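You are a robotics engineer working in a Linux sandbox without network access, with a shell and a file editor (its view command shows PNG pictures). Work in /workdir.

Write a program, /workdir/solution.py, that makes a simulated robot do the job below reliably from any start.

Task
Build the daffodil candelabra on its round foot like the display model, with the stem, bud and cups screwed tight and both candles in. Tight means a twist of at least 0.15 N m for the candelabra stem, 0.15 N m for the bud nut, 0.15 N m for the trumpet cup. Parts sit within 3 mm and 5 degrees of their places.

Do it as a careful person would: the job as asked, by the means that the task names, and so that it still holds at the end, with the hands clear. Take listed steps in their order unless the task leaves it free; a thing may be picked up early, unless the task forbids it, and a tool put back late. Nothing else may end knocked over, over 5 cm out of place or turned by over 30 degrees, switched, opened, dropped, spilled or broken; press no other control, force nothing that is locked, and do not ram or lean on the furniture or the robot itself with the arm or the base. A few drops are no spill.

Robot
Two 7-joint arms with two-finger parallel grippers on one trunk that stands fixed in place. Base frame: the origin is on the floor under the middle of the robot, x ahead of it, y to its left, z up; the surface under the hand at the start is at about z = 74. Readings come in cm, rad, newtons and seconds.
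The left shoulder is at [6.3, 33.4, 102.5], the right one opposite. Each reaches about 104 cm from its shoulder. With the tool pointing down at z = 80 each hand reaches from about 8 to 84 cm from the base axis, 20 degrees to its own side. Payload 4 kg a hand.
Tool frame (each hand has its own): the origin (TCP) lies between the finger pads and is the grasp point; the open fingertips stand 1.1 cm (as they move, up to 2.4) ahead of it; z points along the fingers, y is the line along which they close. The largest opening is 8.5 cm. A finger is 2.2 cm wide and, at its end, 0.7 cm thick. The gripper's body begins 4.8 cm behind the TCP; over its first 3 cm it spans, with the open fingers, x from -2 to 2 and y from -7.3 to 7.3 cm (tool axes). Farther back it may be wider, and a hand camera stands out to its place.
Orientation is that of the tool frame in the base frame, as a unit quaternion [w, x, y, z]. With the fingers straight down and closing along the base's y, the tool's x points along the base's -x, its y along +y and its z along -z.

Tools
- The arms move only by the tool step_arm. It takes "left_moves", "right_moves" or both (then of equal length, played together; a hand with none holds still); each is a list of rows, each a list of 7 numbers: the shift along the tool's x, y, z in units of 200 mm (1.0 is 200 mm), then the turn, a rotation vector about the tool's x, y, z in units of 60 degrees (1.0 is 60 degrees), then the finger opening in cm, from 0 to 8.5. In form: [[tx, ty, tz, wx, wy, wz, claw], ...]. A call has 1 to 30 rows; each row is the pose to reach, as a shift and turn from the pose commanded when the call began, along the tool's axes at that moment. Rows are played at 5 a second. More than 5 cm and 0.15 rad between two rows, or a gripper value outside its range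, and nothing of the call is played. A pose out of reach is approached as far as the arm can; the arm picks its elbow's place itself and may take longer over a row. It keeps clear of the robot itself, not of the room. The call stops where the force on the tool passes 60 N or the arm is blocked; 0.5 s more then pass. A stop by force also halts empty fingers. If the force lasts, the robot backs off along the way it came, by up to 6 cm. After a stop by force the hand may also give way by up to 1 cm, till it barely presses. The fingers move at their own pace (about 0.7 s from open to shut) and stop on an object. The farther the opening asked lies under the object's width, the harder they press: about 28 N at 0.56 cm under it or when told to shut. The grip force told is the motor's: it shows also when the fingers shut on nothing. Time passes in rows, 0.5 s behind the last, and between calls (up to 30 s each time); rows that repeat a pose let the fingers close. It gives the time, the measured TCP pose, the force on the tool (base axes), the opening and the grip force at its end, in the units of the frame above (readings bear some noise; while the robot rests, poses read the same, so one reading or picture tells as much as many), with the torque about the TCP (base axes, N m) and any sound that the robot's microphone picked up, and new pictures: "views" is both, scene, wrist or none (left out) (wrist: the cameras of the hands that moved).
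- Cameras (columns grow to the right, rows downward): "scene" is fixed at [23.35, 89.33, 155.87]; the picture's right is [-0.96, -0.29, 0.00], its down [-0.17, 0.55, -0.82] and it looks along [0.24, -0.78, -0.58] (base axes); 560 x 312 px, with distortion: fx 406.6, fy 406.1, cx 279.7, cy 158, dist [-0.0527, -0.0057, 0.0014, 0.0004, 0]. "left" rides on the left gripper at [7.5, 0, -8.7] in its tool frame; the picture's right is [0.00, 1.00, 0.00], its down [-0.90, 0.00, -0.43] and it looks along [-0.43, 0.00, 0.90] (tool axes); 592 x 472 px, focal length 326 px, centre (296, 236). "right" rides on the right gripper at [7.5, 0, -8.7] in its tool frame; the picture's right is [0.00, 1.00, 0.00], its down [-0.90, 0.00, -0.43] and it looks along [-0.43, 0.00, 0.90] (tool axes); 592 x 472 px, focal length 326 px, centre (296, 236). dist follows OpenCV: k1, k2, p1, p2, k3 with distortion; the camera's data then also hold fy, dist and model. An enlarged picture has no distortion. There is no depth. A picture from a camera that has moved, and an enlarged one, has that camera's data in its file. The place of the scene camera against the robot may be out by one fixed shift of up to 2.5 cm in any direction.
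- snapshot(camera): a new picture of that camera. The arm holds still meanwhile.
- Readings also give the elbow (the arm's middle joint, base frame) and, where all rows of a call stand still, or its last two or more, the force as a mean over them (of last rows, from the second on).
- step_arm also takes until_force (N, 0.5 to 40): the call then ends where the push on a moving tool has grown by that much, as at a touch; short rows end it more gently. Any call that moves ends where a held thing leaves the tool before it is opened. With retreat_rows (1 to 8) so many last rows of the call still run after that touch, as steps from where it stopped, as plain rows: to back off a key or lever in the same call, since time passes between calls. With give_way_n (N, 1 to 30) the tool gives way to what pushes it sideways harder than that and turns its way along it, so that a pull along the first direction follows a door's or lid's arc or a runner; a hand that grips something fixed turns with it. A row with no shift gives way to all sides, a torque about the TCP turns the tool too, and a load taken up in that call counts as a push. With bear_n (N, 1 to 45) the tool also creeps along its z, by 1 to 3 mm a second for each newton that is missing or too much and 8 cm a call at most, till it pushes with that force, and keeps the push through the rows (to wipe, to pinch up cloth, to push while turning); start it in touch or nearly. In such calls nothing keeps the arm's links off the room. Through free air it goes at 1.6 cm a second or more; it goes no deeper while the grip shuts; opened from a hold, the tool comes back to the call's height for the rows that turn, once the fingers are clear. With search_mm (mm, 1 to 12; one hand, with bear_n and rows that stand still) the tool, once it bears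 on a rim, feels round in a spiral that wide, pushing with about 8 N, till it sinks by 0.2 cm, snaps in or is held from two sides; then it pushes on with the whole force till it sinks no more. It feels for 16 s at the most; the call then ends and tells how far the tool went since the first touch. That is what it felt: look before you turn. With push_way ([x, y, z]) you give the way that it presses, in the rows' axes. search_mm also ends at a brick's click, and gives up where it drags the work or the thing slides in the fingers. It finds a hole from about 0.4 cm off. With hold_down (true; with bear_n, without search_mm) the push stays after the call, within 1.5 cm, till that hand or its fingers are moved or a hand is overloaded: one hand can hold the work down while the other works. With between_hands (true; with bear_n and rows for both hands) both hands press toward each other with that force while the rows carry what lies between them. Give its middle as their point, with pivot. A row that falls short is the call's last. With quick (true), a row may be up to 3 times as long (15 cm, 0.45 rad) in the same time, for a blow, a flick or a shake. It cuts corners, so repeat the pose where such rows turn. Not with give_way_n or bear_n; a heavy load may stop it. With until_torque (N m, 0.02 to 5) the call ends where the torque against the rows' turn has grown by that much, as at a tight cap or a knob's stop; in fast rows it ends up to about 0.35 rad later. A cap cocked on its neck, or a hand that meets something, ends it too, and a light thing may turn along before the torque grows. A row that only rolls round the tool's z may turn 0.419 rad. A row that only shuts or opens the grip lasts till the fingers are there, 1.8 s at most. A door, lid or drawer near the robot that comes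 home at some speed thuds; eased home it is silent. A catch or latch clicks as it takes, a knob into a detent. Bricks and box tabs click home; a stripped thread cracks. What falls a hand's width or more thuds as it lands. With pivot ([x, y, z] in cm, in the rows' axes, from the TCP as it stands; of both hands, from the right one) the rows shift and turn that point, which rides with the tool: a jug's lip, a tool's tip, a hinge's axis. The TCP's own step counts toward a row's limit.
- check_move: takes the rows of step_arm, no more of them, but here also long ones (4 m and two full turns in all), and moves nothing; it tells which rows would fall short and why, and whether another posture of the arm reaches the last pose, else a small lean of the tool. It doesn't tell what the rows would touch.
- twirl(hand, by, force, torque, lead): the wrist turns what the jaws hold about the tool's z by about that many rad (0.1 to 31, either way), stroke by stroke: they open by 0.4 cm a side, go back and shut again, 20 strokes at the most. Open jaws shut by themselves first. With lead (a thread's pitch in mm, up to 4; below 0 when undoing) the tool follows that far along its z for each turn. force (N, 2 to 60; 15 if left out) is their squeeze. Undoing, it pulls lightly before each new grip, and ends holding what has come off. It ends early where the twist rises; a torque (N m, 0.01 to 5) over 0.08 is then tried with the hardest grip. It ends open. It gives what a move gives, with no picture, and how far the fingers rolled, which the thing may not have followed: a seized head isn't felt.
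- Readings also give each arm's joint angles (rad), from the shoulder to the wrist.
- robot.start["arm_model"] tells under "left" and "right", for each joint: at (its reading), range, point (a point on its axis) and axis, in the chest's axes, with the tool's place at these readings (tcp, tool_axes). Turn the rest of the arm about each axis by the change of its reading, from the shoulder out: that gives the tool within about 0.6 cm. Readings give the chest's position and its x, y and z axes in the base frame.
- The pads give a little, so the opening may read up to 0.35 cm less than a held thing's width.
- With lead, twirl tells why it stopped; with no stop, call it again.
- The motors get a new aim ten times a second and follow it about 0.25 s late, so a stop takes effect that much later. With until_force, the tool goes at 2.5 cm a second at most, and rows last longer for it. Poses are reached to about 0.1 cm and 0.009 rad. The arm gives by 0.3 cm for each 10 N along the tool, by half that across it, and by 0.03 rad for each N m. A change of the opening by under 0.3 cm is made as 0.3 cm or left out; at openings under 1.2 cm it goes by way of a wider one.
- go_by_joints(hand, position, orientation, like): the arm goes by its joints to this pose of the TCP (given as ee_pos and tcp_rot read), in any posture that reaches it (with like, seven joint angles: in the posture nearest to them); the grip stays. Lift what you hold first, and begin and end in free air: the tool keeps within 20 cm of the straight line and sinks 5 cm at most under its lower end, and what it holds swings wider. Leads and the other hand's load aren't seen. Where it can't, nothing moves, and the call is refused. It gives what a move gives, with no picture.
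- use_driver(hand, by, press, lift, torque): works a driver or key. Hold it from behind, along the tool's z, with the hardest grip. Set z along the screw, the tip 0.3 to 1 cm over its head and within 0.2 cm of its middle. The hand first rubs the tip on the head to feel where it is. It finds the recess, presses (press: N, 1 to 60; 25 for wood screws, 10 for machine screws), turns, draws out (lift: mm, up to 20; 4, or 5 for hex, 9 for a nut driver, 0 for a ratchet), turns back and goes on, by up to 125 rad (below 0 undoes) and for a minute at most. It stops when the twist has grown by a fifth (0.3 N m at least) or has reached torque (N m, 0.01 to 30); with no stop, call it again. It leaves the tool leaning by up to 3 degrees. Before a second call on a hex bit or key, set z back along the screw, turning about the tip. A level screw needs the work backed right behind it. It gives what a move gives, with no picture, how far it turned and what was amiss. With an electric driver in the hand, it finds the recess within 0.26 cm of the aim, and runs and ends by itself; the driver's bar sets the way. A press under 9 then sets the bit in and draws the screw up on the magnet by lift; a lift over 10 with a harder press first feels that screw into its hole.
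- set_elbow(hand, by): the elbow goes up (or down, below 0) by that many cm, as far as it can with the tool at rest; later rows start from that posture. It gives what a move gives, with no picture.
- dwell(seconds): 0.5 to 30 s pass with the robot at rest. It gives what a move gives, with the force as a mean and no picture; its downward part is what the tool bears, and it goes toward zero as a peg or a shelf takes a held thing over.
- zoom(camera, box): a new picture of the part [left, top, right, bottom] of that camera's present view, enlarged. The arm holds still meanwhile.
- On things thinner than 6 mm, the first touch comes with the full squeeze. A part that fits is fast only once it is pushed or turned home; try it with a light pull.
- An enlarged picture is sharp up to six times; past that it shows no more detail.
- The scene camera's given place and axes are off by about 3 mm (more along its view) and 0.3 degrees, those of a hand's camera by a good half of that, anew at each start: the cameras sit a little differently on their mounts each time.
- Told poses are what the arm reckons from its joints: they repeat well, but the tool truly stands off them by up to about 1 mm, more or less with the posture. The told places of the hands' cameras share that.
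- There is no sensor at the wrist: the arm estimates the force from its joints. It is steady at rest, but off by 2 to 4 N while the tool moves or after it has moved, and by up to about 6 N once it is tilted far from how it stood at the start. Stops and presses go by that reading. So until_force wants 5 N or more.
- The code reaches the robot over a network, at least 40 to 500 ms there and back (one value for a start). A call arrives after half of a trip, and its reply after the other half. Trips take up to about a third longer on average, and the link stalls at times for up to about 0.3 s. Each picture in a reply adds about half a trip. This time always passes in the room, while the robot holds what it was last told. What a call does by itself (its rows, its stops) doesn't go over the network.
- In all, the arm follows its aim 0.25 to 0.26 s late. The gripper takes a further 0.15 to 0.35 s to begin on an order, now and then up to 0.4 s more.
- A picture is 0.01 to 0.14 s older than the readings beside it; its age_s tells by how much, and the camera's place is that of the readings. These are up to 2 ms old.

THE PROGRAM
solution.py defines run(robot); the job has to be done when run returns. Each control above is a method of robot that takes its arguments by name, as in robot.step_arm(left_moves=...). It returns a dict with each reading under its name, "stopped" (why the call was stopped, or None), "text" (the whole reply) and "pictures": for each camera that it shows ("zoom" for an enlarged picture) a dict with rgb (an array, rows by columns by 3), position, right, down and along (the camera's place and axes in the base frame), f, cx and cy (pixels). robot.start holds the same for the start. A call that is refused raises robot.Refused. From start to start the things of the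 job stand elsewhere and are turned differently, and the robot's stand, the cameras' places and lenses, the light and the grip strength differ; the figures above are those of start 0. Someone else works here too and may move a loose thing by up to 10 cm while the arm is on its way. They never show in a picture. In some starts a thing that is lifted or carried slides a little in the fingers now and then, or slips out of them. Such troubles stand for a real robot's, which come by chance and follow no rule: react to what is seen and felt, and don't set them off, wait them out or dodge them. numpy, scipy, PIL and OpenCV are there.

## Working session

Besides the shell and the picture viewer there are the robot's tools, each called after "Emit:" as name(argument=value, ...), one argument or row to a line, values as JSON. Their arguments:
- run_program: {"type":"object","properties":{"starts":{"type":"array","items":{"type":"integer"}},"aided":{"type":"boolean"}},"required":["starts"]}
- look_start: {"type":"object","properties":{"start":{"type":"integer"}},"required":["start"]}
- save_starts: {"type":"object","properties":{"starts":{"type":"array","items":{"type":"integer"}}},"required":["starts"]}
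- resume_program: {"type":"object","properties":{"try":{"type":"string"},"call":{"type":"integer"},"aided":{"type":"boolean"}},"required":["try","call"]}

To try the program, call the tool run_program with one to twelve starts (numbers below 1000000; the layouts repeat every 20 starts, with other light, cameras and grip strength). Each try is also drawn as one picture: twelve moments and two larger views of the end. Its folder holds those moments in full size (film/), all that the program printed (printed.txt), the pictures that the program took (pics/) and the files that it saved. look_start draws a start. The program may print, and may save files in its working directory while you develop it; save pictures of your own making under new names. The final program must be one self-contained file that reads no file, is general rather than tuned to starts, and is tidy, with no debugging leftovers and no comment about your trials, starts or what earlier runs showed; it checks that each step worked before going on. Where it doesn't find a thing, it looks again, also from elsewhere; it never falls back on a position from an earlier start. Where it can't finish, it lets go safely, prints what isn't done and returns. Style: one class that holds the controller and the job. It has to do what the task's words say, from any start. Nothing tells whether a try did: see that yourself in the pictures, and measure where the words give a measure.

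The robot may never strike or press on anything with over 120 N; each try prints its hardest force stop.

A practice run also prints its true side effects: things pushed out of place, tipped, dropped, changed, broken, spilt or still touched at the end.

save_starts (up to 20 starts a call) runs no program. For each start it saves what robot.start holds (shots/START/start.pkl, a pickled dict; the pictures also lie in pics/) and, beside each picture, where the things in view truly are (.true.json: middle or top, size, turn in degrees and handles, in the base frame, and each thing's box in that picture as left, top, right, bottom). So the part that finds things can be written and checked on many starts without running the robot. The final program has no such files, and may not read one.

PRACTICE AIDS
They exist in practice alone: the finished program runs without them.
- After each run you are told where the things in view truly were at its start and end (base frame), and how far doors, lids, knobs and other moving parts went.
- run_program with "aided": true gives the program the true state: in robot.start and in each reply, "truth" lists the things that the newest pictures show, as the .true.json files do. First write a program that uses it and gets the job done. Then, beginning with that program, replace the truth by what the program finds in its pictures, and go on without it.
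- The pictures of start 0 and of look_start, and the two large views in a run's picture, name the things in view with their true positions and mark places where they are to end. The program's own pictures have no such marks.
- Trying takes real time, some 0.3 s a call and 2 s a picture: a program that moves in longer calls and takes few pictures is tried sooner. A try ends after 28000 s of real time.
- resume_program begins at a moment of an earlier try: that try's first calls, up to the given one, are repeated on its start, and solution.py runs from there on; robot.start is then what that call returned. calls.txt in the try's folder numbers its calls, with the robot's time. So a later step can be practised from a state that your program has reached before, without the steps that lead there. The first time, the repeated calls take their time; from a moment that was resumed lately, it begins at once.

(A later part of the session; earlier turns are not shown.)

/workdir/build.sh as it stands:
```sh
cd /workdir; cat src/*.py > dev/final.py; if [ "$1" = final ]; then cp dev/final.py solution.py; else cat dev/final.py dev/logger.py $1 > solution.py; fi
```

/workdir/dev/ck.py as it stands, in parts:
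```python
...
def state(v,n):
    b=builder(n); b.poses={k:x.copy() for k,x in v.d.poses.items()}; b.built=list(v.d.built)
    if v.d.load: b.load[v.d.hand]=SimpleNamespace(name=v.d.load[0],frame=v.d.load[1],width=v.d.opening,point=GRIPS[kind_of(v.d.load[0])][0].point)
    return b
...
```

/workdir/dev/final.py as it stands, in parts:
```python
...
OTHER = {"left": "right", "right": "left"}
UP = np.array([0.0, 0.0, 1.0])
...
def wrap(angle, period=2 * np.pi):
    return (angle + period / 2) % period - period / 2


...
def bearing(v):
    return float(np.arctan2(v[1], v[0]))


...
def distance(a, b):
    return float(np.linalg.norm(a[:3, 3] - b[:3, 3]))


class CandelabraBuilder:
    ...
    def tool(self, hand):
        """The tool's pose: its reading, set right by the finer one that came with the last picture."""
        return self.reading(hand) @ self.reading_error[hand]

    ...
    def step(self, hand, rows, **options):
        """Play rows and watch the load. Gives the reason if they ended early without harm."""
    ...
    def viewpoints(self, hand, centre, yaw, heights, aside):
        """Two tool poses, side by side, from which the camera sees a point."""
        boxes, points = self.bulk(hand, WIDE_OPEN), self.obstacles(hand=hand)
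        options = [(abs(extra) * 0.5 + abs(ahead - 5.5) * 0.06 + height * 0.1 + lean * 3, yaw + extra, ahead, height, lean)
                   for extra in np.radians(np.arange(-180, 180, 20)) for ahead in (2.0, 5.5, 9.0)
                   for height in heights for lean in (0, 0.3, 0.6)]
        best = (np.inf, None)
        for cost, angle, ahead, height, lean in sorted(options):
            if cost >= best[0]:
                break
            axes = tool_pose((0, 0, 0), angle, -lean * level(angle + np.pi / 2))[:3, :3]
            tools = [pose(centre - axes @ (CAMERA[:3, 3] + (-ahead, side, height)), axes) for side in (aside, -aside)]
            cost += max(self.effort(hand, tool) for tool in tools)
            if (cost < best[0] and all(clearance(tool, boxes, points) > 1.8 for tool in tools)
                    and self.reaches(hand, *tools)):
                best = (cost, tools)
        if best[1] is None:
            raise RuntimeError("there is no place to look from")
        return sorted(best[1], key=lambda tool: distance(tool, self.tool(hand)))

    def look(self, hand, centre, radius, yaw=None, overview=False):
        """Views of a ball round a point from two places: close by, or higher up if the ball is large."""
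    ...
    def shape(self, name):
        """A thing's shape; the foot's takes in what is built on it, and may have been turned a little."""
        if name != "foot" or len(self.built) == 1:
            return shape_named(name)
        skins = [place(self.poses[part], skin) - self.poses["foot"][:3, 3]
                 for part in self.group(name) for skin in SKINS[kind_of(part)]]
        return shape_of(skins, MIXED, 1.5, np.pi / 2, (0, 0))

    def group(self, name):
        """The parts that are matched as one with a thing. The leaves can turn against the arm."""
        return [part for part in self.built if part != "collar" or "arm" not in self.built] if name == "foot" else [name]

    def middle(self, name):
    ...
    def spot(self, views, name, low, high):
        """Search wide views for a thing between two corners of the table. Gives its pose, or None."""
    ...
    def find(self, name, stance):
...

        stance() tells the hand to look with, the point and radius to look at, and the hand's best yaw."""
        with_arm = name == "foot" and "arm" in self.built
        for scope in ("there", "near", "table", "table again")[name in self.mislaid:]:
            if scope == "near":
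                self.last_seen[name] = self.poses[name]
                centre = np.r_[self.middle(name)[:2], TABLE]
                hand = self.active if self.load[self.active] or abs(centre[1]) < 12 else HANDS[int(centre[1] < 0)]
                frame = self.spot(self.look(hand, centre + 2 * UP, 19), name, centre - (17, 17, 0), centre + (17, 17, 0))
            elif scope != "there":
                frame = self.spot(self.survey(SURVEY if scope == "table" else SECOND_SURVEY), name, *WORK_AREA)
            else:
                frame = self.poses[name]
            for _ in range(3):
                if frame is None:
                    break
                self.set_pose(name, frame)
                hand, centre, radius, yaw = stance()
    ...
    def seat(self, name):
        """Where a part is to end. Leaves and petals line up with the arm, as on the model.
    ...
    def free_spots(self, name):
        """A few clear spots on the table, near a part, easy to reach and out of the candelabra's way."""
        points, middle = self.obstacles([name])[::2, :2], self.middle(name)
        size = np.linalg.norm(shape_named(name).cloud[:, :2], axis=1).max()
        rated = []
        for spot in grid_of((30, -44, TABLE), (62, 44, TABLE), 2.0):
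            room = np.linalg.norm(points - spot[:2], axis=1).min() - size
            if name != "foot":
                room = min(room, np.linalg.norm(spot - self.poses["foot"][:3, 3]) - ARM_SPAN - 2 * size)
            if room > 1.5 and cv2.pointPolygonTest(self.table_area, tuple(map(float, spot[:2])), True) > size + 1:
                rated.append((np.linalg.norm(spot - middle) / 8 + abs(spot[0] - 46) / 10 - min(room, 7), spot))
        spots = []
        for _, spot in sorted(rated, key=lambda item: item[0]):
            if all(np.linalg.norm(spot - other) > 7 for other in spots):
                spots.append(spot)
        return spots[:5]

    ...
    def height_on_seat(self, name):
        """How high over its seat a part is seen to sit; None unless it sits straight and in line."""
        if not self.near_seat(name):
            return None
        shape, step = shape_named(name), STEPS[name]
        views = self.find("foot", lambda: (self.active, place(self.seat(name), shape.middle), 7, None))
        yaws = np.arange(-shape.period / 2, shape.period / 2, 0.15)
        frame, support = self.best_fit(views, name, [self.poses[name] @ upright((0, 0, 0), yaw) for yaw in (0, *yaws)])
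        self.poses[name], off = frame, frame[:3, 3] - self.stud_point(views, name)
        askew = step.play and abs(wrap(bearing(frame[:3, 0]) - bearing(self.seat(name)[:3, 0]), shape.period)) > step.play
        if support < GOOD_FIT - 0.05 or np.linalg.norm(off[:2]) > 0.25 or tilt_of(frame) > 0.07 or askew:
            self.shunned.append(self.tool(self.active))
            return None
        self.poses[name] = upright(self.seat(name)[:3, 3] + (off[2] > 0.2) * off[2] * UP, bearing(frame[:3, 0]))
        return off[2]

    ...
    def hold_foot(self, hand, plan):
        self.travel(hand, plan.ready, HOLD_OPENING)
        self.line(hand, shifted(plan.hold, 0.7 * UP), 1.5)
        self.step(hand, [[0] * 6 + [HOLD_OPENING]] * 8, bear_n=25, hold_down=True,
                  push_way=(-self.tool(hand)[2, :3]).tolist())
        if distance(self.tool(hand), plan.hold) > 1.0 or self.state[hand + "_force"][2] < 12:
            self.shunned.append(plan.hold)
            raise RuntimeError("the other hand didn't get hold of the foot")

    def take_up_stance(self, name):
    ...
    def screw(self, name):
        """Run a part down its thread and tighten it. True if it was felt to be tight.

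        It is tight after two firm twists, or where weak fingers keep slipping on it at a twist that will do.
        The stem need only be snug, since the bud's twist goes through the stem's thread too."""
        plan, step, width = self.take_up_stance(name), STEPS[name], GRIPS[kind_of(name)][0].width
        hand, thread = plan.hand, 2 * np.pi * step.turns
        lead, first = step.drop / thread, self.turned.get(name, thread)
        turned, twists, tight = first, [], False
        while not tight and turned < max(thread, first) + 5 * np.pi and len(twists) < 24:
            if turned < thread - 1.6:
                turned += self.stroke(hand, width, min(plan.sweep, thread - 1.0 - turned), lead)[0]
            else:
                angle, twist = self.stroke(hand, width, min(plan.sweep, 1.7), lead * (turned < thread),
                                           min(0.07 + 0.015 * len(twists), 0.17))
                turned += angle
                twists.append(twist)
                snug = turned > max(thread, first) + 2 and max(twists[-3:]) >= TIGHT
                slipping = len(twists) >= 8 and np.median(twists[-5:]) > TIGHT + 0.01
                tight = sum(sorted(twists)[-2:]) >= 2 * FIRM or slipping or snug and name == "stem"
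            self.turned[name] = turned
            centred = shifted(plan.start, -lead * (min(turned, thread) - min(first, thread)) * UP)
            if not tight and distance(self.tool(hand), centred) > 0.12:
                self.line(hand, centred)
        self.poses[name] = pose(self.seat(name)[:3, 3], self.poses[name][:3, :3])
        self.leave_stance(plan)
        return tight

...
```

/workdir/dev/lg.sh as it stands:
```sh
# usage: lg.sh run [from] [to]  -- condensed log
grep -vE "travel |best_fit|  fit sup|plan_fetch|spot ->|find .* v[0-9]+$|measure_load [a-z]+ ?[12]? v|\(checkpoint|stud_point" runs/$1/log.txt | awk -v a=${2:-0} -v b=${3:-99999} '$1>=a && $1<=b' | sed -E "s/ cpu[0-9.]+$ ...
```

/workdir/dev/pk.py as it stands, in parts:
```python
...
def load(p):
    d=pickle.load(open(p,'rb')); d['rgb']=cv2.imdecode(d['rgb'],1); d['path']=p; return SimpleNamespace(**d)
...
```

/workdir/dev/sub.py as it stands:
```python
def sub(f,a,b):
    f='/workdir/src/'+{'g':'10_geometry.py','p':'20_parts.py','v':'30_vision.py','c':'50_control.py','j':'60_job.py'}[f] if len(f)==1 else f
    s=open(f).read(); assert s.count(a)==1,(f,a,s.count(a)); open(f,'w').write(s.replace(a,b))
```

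Emit:
resume_program(
  try="018_start9",
  call=119,
  aided=true,
)

```text
start 9: the program ran to its end; ended at 771 s after 350 calls; force stops 0; side effects: none; picture: runs/020_start9/film.png
truly, at the start (base frame, cm): candelabra foot middle [33.3, -1.8, 76.3], turned 102.0 degrees; leaf collar middle [48.4, -2.5, 76.1], turned 36.0 degrees; candelabra arm middle [44.2, 26.1, 78.6], turned -70.0 degrees; petal ring middle [31.8, -17.7, 77.0], turned -86.0 degrees; lilac candle middle [51.5, -19.3, 79.8], turned -71.0 degrees; petal ring middle [32.4, -27.2, 77.0], turned -86.0 degrees; lilac candle middle [53.6, -25.6, 79.8], turned -71.0 degrees; candelabra stem middle [32.7, 29.9, 80.8], turned -70.0 degrees; bud nut middle [58.1, -10.4, 75.2], turned 166.0 degrees; trumpet cup middle [40.7, -17.1, 77.3], turned -86.0 degrees; trumpet cup middle [60.3, -20.0, 75.9], turned 91.0 degrees; finished display model middle [69.6, 10.7, 92.1], turned -67.0 degrees; display riser middle [69.6, 10.7, 76.5], turned -67.0 degrees; parts board middle [40.0, 24.6, 76.4], turned -70.0 degrees; candle block middle [52.5, -22.5, 75.3], turned -71.0 degrees; parts board middle [36.7, -24.4, 75.5], turned -86.0 degrees
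truly, at the end (base frame, cm): candelabra foot middle [33.0, -2.8, 76.3], turned 98.0 degrees; leaf collar middle [33.0, -2.8, 78.5], turned -34.0 degrees; candelabra arm middle [33.0, -2.8, 87.1], turned -36.0 degrees; petal ring middle [31.8, -17.7, 77.0], turned -86.0 degrees; lilac candle middle [51.5, -19.3, 79.8], turned -71.0 degrees; petal ring middle [32.4, -27.2, 77.0], turned -86.0 degrees; lilac candle middle [53.6, -25.6, 79.8], turned -71.0 degrees; candelabra stem middle [33.0, -2.8, 83.2], turned -123.0 degrees; bud nut middle [33.0, -2.8, 89.8], turned -141.0 degrees; trumpet cup middle [40.7, -17.1, 77.3], turned -86.0 degrees; trumpet cup middle [60.3, -20.0, 75.9], turned 91.0 degrees; candle block middle [52.5, -22.5, 75.3], turned -71.0 degrees; parts board middle [39.9, 24.6, 76.4], turned -70.0 degrees; parts board middle [36.7, -24.4, 75.5], turned -86.0 degrees
Stopped: enough
Not done: petals 1, cup 1, petals 2, cup 2, candle 1, candle 2
```

```bash
cd /workdir; r=$(ls runs | tail -1); W=175 bash dev/lg.sh $r | grep -v "measure_load\|match ->" | sed -E 's/stopped in row/row/; s/the held thing left the tool/LOST/' | head -120
```

```text
 219.3 #120 persist =========== install stem
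 225.7 #127 height_on_seat -> 0.4221476892140146 [33.36 -1.81 78.19] y-40 t0.0 ERR[ 0.06 -0.01 -0.01] true [33.3, -1.8, 83.6] y-110.0 t0
 225.7 #127 screw stem v3
 238.3 #132 step right {'until_force': 10} [33.35 -1.83 87.4 ] y-81 l0 F [0.4, -0.7, -0.6] tz 0.01 w 3.95 
 238.3 #132 hold_foot left [35.67 2.18 76.95] y60 l56 | right [33.36 -1.81 87.39] y-81 l0 sweep 70
 249.7 #136 step left {'bear_n': 25, 'hold_down': True} [35.68 2.13 77.02] y60 l57 F [-1.9, 3.5, 24.4] tz 0.42 w 5.29 
 249.7 #136 hold_foot -> [ 0.01 -0.05 0.07]
 253.4 #140 centre_on -> [0.03 0.07 0.05] ERR[0.09 0.06 0.04] true [33.3, -1.8, 83.6] y-110.0 t0
 261.3 #146 stroke -> 70 twist -0.05 gentle False holder [35.67 2.13 77.02] F[-2.3, 4.1, 24.1] w5.29
 267.2 #150 stroke -> 70 twist 0.11 gentle False holder [35.66 2.13 77.02] F[-1.9, 4.0, 23.9] w5.29
 272.9 #154 stroke -> 71 twist -0.07 gentle False holder [35.66 2.13 77.02] F[-2.7, 3.5, 24.4] w5.29
 278.7 #158 stroke -> 70 twist 0.01 gentle False holder [35.66 2.13 77.02] F[-2.3, 3.6, 24.1] w5.29
 284.3 #162 stroke -> 70 twist -0.01 gentle False holder [35.66 2.13 77.02] F[-2.3, 4.1, 24.4] w5.29
 290.0 #166 stroke -> 71 twist -0.04 gentle False holder [35.66 2.13 77.02] F[-2.2, 3.3, 24.1] w5.29
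 297.5 #170 stroke -> 70 twist -0.05 gentle False holder [35.67 2.13 77.02] F[-2.2, 3.7, 23.9] w5.29
 303.4 #174 stroke -> 70 twist 0.06 gentle False holder [35.67 2.13 77.02] F[-2.2, 3.7, 24.3] w5.29
 309.2 #178 stroke -> 71 twist 0.00 gentle False holder [35.67 2.13 77.02] F[-2.7, 3.6, 24.1] w5.29
 315.6 #182 stroke -> 70 twist -0.02 gentle False holder [35.67 2.13 77.02] F[-2.2, 3.5, 23.9] w5.29
 321.3 #186 stroke -> 70 twist -0.01 gentle False holder [35.67 2.13 77.02] F[-2.4, 3.7, 24.2] w5.29
 328.1 #191 stroke -> 70 twist 0.06 gentle False holder [35.67 2.13 77.02] F[-2.7, 3.7, 24.7] w5.29
 333.8 #195 stroke -> 70 twist 0.08 gentle False holder [35.67 2.13 77.01] F[-1.9, 3.1, 23.6] w5.29
 339.8 #199 stroke -> 70 twist 0.03 gentle False holder [35.67 2.13 77.01] F[-2.5, 3.6, 24.2] w5.29
 344.6 #203 stroke -> 38 twist 0.05 gentle False holder [35.67 2.13 77.01] F[-2.4, 3.7, 24.1] w5.29
 351.3 #205 step right {'until_torque': 0.2} [33.4 -1.78 87.07] y-148 l0 F [2.4, -2.0, -0.5] tz 0.06 w 2.24 row 21 (right hand): the torque grew by the amount asked
 355.1 #208 stroke -> 71 twist 0.12 gentle True holder [35.67 2.13 77.01] F[-2.3, 3.4, 24.0] w5.29
 358.7 #211 step right {'until_torque': 0.2} [33.38 -1.78 87.07] y-84 l1 F [1.5, 0.0, 0.0] tz 0.06 w 2.24 row 3 (right hand): the torque grew by the amount asked 
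 361.7 #214 stroke -> 7 twist 0.15 gentle True holder [35.67 2.13 77.01] F[-2.0, 3.4, 24.3] w5.29
 364.1 #216 step right {'until_torque': 0.2} [33.38 -1.76 87.09] y-85 l0 F [1.3, 0.0, -1.0] tz 0.02 w 2.24 row 3 (right hand): the torque grew by the amount asked 
 367.4 #219 stroke -> 9 twist 0.17 gentle True holder [35.67 2.13 77.01] F[-2.1, 3.7, 24.1] w5.29
 370.6 #221 step right {'until_torque': 0.2} [33.37 -1.78 87.1 ] y-91 l0 F [0.6, -0.3, -0.6] tz 0.06 w 2.24 row 4 (right hand): the torque grew by the amount asked 
 373.9 #224 stroke -> 16 twist 0.15 gentle True holder [35.67 2.13 77.01] F[-2.3, 3.5, 24.3] w5.29
 379.2 #226 step right {'until_torque': 0.2} [33.37 -1.79 87.11] y-110 l0 F [1.0, -1.6, -0.3] tz 0.04 w 2.24 row 9 (right hand): the torque grew by the amount asked
 382.9 #229 stroke -> 35 twist 0.14 gentle True holder [35.67 2.13 77.01] F[-2.4, 3.4, 24.1] w5.29
 385.4 #231 step right {'until_torque': 0.2} [33.36 -1.7 87.06] y-87 l0 F [0.7, -1.1, -0.1] tz 0.05 w 2.24 row 3 (right hand): the torque grew by the amount asked 
 389.4 #234 stroke -> 13 twist 0.09 gentle True holder [35.67 2.13 77.01] F[-2.0, 3.5, 24.2] w5.29
 398.7 #236 step right {'until_torque': 0.2} [33.35 -1.78 87.05] y-152 l0 F [1.5, -1.8, 0.6] tz 0.26 w 2.24 
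 401.8 #238 stroke -> 69 twist 0.23 gentle True holder [35.68 2.12 77.01] F[-2.1, 3.3, 24.3] w5.29
 402.8 #239 step left {} [35.68 2.11 77.88] y60 l56 F [0.3, 0.3, -0.6] tz 0.19 w 5.04 row 1 (left hand): LOST 
 413.1 #244 screw -> True turned 1242
 418.9 #251 height_on_seat -> 0.019040801649026662 [33.37 -1.7 77.91] y-40 t0.0 ERR[0.07 0.1 0.11] true [33.3, -1.8, 83.2] y-117.0 t0
 418.9 #251 persist =========== install arm
 418.9 #251 height_on_seat -> None [44.12 26.04 77.72] y-70 t0.8 ERR[-0.07 -0.05 -0.03] true [44.2, 26.1, 78.6] y-70.0 t0
 424.8 #253 unwind right [ 49.87 -44.13 112.95] y163 l0 q[-0.91 0.71 -1.51 1.16 0.74 1.84 -0.64]
 427.8 #254 go_by_joints right None
 427.8 #254 unwind -> q[-0.63 0.41 -0.64 1.16 0.24 1.65 -0.25]
 433.4 #260 pick arm v9
 441.1 #264 step left {'until_force': 10} [44.16 26.13 80.03] y110 l0 F [-1.8, 0.8, -0.1] tz -0.13 w 4.31 
 444.2 #266 pick -> w 2.49 grip 21.8
 444.2 #266 insert arm v10
 462.4 #280 step left {'until_force': 6} [33.33 -1.82 88.56] y158 l1 F [-0.5, -1.1, -2.9] tz -0.04 w 2.49 
 462.4 #280 release [33.39 -1.82 86.21] y-22 t0.2 off [ 0.04 -0.02 -0.08]
 469.8 #289 height_on_seat -> -0.06870918064942089 [33.36 -1.78 86.25] y-22 t0.0 ERR[0.06 0.02 0. ] true [33.3, -1.8, 87.1] y-22.0 t0
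 469.8 #289 persist =========== install bud
 469.8 #289 height_on_seat -> None [58. -8. 74.] y104 t0.0 ERR[0. 0. 0.] true [58.0, -8.0, 76.1] y-153.0 t0
 484.6 #297 pick bud v18
 491.6 #301 step right {'until_force': 10} [58.13 -8.03 77.42] y-157 l0 F [0.6, -0.1, 0.0] tz 0.18 w 4.45 
 495.3 #303 pick -> w 2.6 grip 21.5
 495.3 #303 insert bud v19
 501.4 #311 follow_leaves -> collar y-30 t0.0 arm y-22 t0.0 true arm1] y-22.0 t0 collar5] y-30.0 t0
 514.2 #319 step right {'until_force': 6} [33.38 -1.74 91.92] y-122 l1 F [2.4, 1.1, 3.4] tz 0.17 w 2.6 
 514.2 #319 release [33.42 -1.69 88.66] y140 t0.2 off [0.03 0.04 0.19]
 522.8 #330 follow_leaves -> collar y-30 t0.0 arm y-22 t0.0 true arm1] y-22.0 t0 collar5] y-30.0 t0
 522.8 #330 height_on_seat -> 0.7166634265237093 [33.44 -1.74 88.55] y140 t0.0 ERR[0.14 0.06 0.15] true [33.3, -1.8, 90.5] y-119.0 t0
 522.8 #330 screw bud v29
 532.6 #333 step right {'until_force': 10} [33.44 -1.73 91.95] y-51 l0 F [1.2, 1.2, -0.6] tz 0.02 w 4.23 
 532.6 #333 hold_foot left [35.74 2.26 77.01] y60 l56 | right [33.44 -1.74 91.93] y-51 l0 sweep 150
 543.1 #337 step left {'bear_n': 25, 'hold_down': True} [35.75 2.21 77.06] y60 l57 F [0.1, 3.2, 26.4] tz 0.17 w 5.29 
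 543.1 #337 hold_foot -> [ 0. -0.05 0.04]
 548.6 #341 centre_on -> [-0.04 -0.02 -0.05] ERR[0.1 0.04 0.11] true [33.3, -1.8, 90.5] y-119.0 t0
 558.7 #347 stroke -> 150 twist 0.02 gentle False holder [35.77 2.19 77.07] F[-0.1, 4.7, 25.4] w5.24
 566.5 #351 stroke -> 151 twist -0.09 gentle False holder [35.78 2.19 77.06] F[-0.3, 4.4, 25.4] w5.24
 574.5 #355 stroke -> 150 twist -0.17 gentle False holder [35.78 2.18 77.06] F[-0.3, 4.5, 24.8] w5.24
 582.3 #359 stroke -> 151 twist -0.03 gentle False holder [35.78 2.18 77.06] F[-0.3, 4.5, 26.1] w5.24
 590.0 #363 stroke -> 150 twist 0.07 gentle False holder [35.78 2.18 77.06] F[-0.5, 3.7, 24.8] w5.24
 597.8 #367 stroke -> 151 twist 0.07 gentle False holder [35.76 2.19 77.05] F[-0.8, 2.4, 23.1] w5.24
 607.0 #372 stroke -> 151 twist -0.03 gentle False holder [35.75 2.17 77.04] F[-1.6, 2.2, 25.7] w5.24
 616.2 #376 stroke -> 150 twist -0.21 gentle False holder [35.76 2.16 77.04] F[-1.7, 2.1, 25.1] w5.24
 625.0 #380 stroke -> 150 twist -0.03 gentle False holder [35.75 2.15 77.04] F[-0.8, 3.6, 24.5] w5.24
 634.1 #384 stroke -> 151 twist 0.06 gentle False holder [35.75 2.16 77.04] F[-2.1, 3.0, 24.2] w5.24
 644.0 #388 stroke -> 150 twist 0.00 gentle False holder [35.76 2.16 77.04] F[0.1, 3.3, 25.8] w5.24
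 653.9 #393 stroke -> 150 twist 0.04 gentle False holder [35.77 2.16 77.04] F[-0.3, 2.8, 26.1] w5.24
 663.4 #398 stroke -> 150 twist 0.02 gentle False holder [35.73 2.16 77.02] F[-1.7, 3.1, 24.4] w5.24
 671.7 #402 stroke -> 147 twist -0.16 gentle False holder [35.7 2.15 77.02] F[-2.2, 2.3, 23.8] w5.24
 679.0 #404 step right {'until_torque': 0.2} [33.29 -1.9 91.23] y-126 l0 F [1.8, -0.7, 2.2] tz 0.29 w 2.6 row 23 (right hand): the torque grew by the amount asked 
 683.1 #407 stroke -> 80 twist 0.21 gentle True holder [35.61 2.05 76.98] F[-1.9, 1.7, 26.4] w5.21
 686.0 #409 step right {'until_torque': 0.2} [33.09 -2.13 91.19] y-55 l1 F [-1.0, -3.0, -0.4] tz 0.03 w 2.52 row 3 (right hand): the torque grew by the amount asked
 689.1 #412 stroke -> 10 twist -0.07 gentle True holder [35.62 2.05 76.97] F[-1.5, -1.2, 24.9] w5.24
 692.5 #415 step right {'until_torque': 0.2} [33.14 -2.11 91.27] y-55 l1 F [-2.2, -2.9, 0.3] tz 0.04 w 2.55 row 3 (right hand): the torque grew by the amount asked 
 696.1 #418 stroke -> 9 twist 0.29 gentle True holder [35.63 2.06 76.96] F[-1.6, -1.0, 24.9] w5.24
 699.4 #421 step right {'until_torque': 0.2} [33.07 -2.16 91.23] y-53 l0 F [-3.9, -1.6, -1.1] tz 0.15 w 2.6 row 3 (right hand): the torque grew by the amount asked 
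 703.1 #424 stroke -> 8 twist 0.13 gentle True holder [35.62 2.04 76.94] F[-0.5, -0.1, 25.6] w5.29
 708.9 #427 step right {'until_torque': 0.2} [33.04 -1.95 91.17] y-76 l0 F [-2.6, -4.0, -0.1] tz -0.02 w 2.6 row 10 (right hand): the torque grew by the amount aske
 712.9 #430 stroke -> 32 twist 0.04 gentle True holder [35.63 2.02 76.96] F[-1.0, -1.2, 24.6] w5.29
 716.5 #433 step right {'until_torque': 0.2} [33.13 -2.08 91.2 ] y-58 l1 F [-3.7, -4.0, -0.3] tz -0.11 w 2.52 row 3 (right hand): the torque grew by the amount aske
 720.5 #436 stroke -> 14 twist 0.04 gentle True holder [35.62 2.02 76.96] F[-2.4, -1.3, 25.7] w5.29
 724.6 #439 step right {'until_torque': 0.2} [33.17 -2.06 91.29] y-60 l1 F [-2.0, -2.2, -0.9] tz 0.06 w 2.6 row 4 (right hand): the torque grew by the amount asked 
 728.6 #442 stroke -> 17 twist 0.12 gentle True holder [35.62 2.01 76.96] F[-1.8, -0.4, 24.1] w5.32
 732.8 #445 step right {'until_torque': 0.2} [33.03 -1.99 91.34] y-53 l0 F [-1.9, -2.4, -0.5] tz 0.19 w 2.6 row 1 (left hand): LOST 
 734.0 #446 step right {'until_torque': 0.2} [33.06 -2.16 91.27] y-56 l1 F [0.3, -2.5, 0.0] tz 0.02 w 2.6 row 3 (right hand): the torque grew by the amount asked 
 737.8 #448 step right {} [33.06 -2.04 91.31] y-65 l1 F [1.1, -0.1, 0.9] tz -0.01 w 3.47 row 1 (left hand): LOST 
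 740.7 #450 step right {} [33.05 -2.03 91.3 ] y-52 l1 F [0.0, -0.2, 0.3] tz 0.11 w 3.47 row 1 (left hand): LOST 
 741.6 #451 stroke -> 13 twist 0.27 gentle True holder [36.13 2.61 76.1 ] F[4.4, 11.9, 26.3] w4.73
 742.6 #452 step left {} [35.76 2.25 76.98] y60 l56 F [0.6, 2.9, -2.6] tz 0.2 w 5.12 row 1 (left hand): LOST 
 753.8 #457 screw -> True turned 2287
 759.0 #466 follow_leaves -> collar y-34 t0.0 arm y-36 t0.0 true arm1] y-36.0 t0 collar5] y-34.0 t0
 759.0 #466 height_on_seat -> -0.04094339968334282 [33.05 -2.75 87.82] y124 t0.0 ERR[0.05 0.05 0.12] true [33.0, -2.8, 89.8] y-141.0 t0
 759.0 #466 skew -> -2.4
 759.0 #466 persist =========== install petals 1
 759.0 #466 persist RAISED LookupError('enough')
 759.0 #466 let_go v35
 768.2 #468 unwind right [ 49.8 -44.11 112.96] y163 l0 q[-0.91 0.71 -1.51 1.16 0.74 1.84 -0.65]
 771.3 #469 go_by_joints right None
 771.3 #469 unwind -> q[-0.63 0.41 -0.65 1.16 0.24 1.65 -0.26]
 771.3 #469 END cpu 33.513867175
```

```bash
cd /workdir && python - <<'EOF'
exec(open('/workdir/dev/sub.py').read())
sub('j','''        if distance(self.tool(hand), plan.hold) > 1.0 or self.state[hand + "_force"][2] < 12:
            self.shunned.append(plan.hold)
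            raise RuntimeError("the other hand didn't get hold of the foot")
''','''        self.check_hold(plan)

    def check_hold(self, plan):
        holder = OTHER[plan.hand]
        if distance(self.tool(holder), plan.hold) > 0.8 or self.state[holder + "_force"][2] < 12:
            self.shunned.append(plan.hold)
            raise RuntimeError("the other hand has no hold on the foot")
''')
sub('j','''        while not tight and turned < max(thread, first) + 5 * np.pi and len(twists) < 24:
''','''        while not tight and turned < max(thread, first) + 5 * np.pi and len(twists) < 24:
            self.check_hold(plan)
''')
import pickle
d=pickle.load(open('runs/018_start13/ck0263.pkl','rb'))
s=pickle.load(open('dev/stock13.pkl','rb')); print(s[0]['bud'].round(2)); s[0]['bud']=d['poses']['bud']; pickle.dump(s,open('dev/stock13.pkl','wb'))
EOF
grep -h "hold_foot ->" runs/018_*/log.txt runs/014_*/log.txt | sed -E 's/.*\[(.*)\].*/\1/' | awk '{d=sqrt($1*$1+$2*$2+$3*$3); if(d>m)m=d; print d}' | sort -n | tail -4
export OMP_NUM_THREADS=1; (timeout 560 python dev/fake.py 13 8 9 0 1 2 > /tmp/f1.txt 2>&1 &) ; timeout 560 python dev/fake.py 5 3 4 6 7 > /tmp/f2.txt 2>&1; cat /tmp/f1.txt /tmp/f2.txt
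```

```text
[[-3.000e-02  1.100e-01 -9.900e-01  2.839e+01]
 [-1.000e+00 -0.000e+00  3.000e-02 -3.541e+01]
 [-0.000e+00  9.900e-01  1.100e-01  7.649e+01]
 [ 0.000e+00  0.000e+00  0.000e+00  1.000e+00]]
0.443847
0.462385
0.533198
0.540463
The candelabra is built.
13 sim 847.4 cpu 74 calls 770 pics 160 noik 0 dir 30
The candelabra is built.
8 sim 778.5 cpu 65 calls 704 pics 152 noik 0 dir 0.0
  88.6 #99    TIGHT ROUTE [2.1 1.9 1.9 1.9 1.9 1.8 1.4 1.1 0.9 1.4]
 174.3 #161   TIGHT ROUTE [0.9 1.1 1.4 1.8 1.9 1.9 1.9 1.9 2.1]
 375.8 #325   TIGHT ROUTE [1.5 1.6 1.6 1.5 1.3 1.9 2.2 1.1]
 452.4 #417    TIGHT ROUTE [2.3 2.  1.9 1.9 1.9 1.8 1.5 1.1 1.  1.5]
The candelabra is built.
9 sim 846.8 cpu 68 calls 770 pics 160 noik 1 dir 150
  21.6 #18   NO IK right [55.43 -8.   78.12] y180 l30
The candelabra is built.
0 sim 804.8 cpu 37 calls 738 pics 156 noik 0 dir 150
The candelabra is built.
1 sim 815.6 cpu 40 calls 738 pics 156 noik 0 dir 150
The candelabra is built.
2 sim 799.7 cpu 41 calls 727 pics 156 noik 0 dir 0.0
The candelabra is built.
5 sim 813.8 cpu 166 calls 742 pics 160 noik 0 dir 30
  84.0 #80    TIGHT ROUTE [1.3 1.  2. ]
The candelabra is built.
3 sim 853.1 cpu 64 calls 769 pics 160 noik 0 dir 15
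The candelabra is built.
4 sim 818.2 cpu 37 calls 738 pics 156 noik 0 dir 135
The candelabra is built.
6 sim 837.6 cpu 87 calls 750 pics 160 noik 0 dir 135
The candelabra is built.
7 sim 822.0 cpu 32 calls 734 pics 156 noik 0 dir 165
```

```bash
cd /workdir && export OMP_NUM_THREADS=1; (timeout 570 python dev/fake.py 10 11 12 14 15 > /tmp/f1.txt 2>&1 &) ; timeout 570 python dev/fake.py 16 17 18 19 > /tmp/f2.txt 2>&1; sleep 45; cat /tmp/f1.txt /tmp/f2.txt | grep -v TIGHT; awk 'length > 120 {print FILENAME": "FNR": "length}' src/*.py; python -m pyflakes dev/final.py 2>&1 | head
```

```text
The candelabra is built.
10 sim 853.6 cpu 66 calls 786 pics 164 noik 0 dir 0.0
The candelabra is built.
11 sim 804.0 cpu 39 calls 734 pics 156 noik 0 dir 30
The candelabra is built.
12 sim 833.4 cpu 67 calls 766 pics 160 noik 0 dir 0.0
The candelabra is built.
16 sim 808.8 cpu 42 calls 734 pics 156 noik 0 dir 120
The candelabra is built.
17 sim 821.0 cpu 64 calls 742 pics 160 noik 0 dir 0.0
The candelabra is built.
18 sim 817.4 cpu 42 calls 741 pics 156 noik 0 dir 30
The candelabra is built.
19 sim 799.9 cpu 43 calls 740 pics 156 noik 0 dir 0.0
src/50_control.py: 370: 123
src/50_control.py: 408: 121
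src/50_control.py: 502: 121
src/60_job.py: 398: 122
python3.13: No module named pyflakes
```

```bash
cd /workdir && python - <<'EOF'
exec(open('/workdir/dev/sub.py').read())
sub('c','''        options = [(abs(extra) * 0.5 + abs(ahead - 5.5) * 0.06 + height * 0.1 + lean * 3, yaw + extra, ahead, height, lean)
                   for extra in np.radians(np.arange(-180, 180, 20)) for ahead in (2.0, 5.5, 9.0)
                   for height in heights for lean in (0, 0.3, 0.6)]
''','''        choices = product(np.radians(np.arange(-180, 180, 20)), (2.0, 5.5, 9.0), heights, (0, 0.3, 0.6))
        options = [(abs(extra) / 2 + abs(ahead - 5.5) * 0.06 + height / 10 + lean * 3, yaw + extra, ahead, height, lean)
                   for extra, ahead, height, lean in choices]
''')
sub('c','''        return [part for part in self.built if part != "collar" or "arm" not in self.built] if name == "foot" else [name]
''','''        if name != "foot":
            return [name]
        return [part for part in self.built if part != "collar" or "arm" not in self.built]
''')
sub('c','''                frame = self.spot(self.look(hand, centre + 2 * UP, 19), name, centre - (17, 17, 0), centre + (17, 17, 0))
''','''                views = self.look(hand, centre + 2 * UP, 19)
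                frame = self.spot(views, name, centre - (17, 17, 0), centre + (17, 17, 0))
''')
sub('j','''        askew = step.play and abs(wrap(bearing(frame[:3, 0]) - bearing(self.seat(name)[:3, 0]), shape.period)) > step.play
''','''        skew = bearing(frame[:3, 0]) - bearing(self.seat(name)[:3, 0])
        askew = step.play and abs(wrap(skew, shape.period)) > step.play
''')
EOF
awk 'length > 120 {print FILENAME": "FNR": "length}' src/*.py; bash build.sh; cat /tmp/f1.txt | grep -v TIGHT | tail -4; OMP_NUM_THREADS=1 python dev/fake.py 7
```

```text
The candelabra is built.
12 sim 833.4 cpu 67 calls 766 pics 160 noik 0 dir 0.0
The candelabra is built.
14 sim 817.0 cpu 64 calls 750 pics 160 noik 0 dir 0.0
The candelabra is built.
7 sim 822.0 cpu 36 calls 734 pics 156 noik 0 dir 165
```

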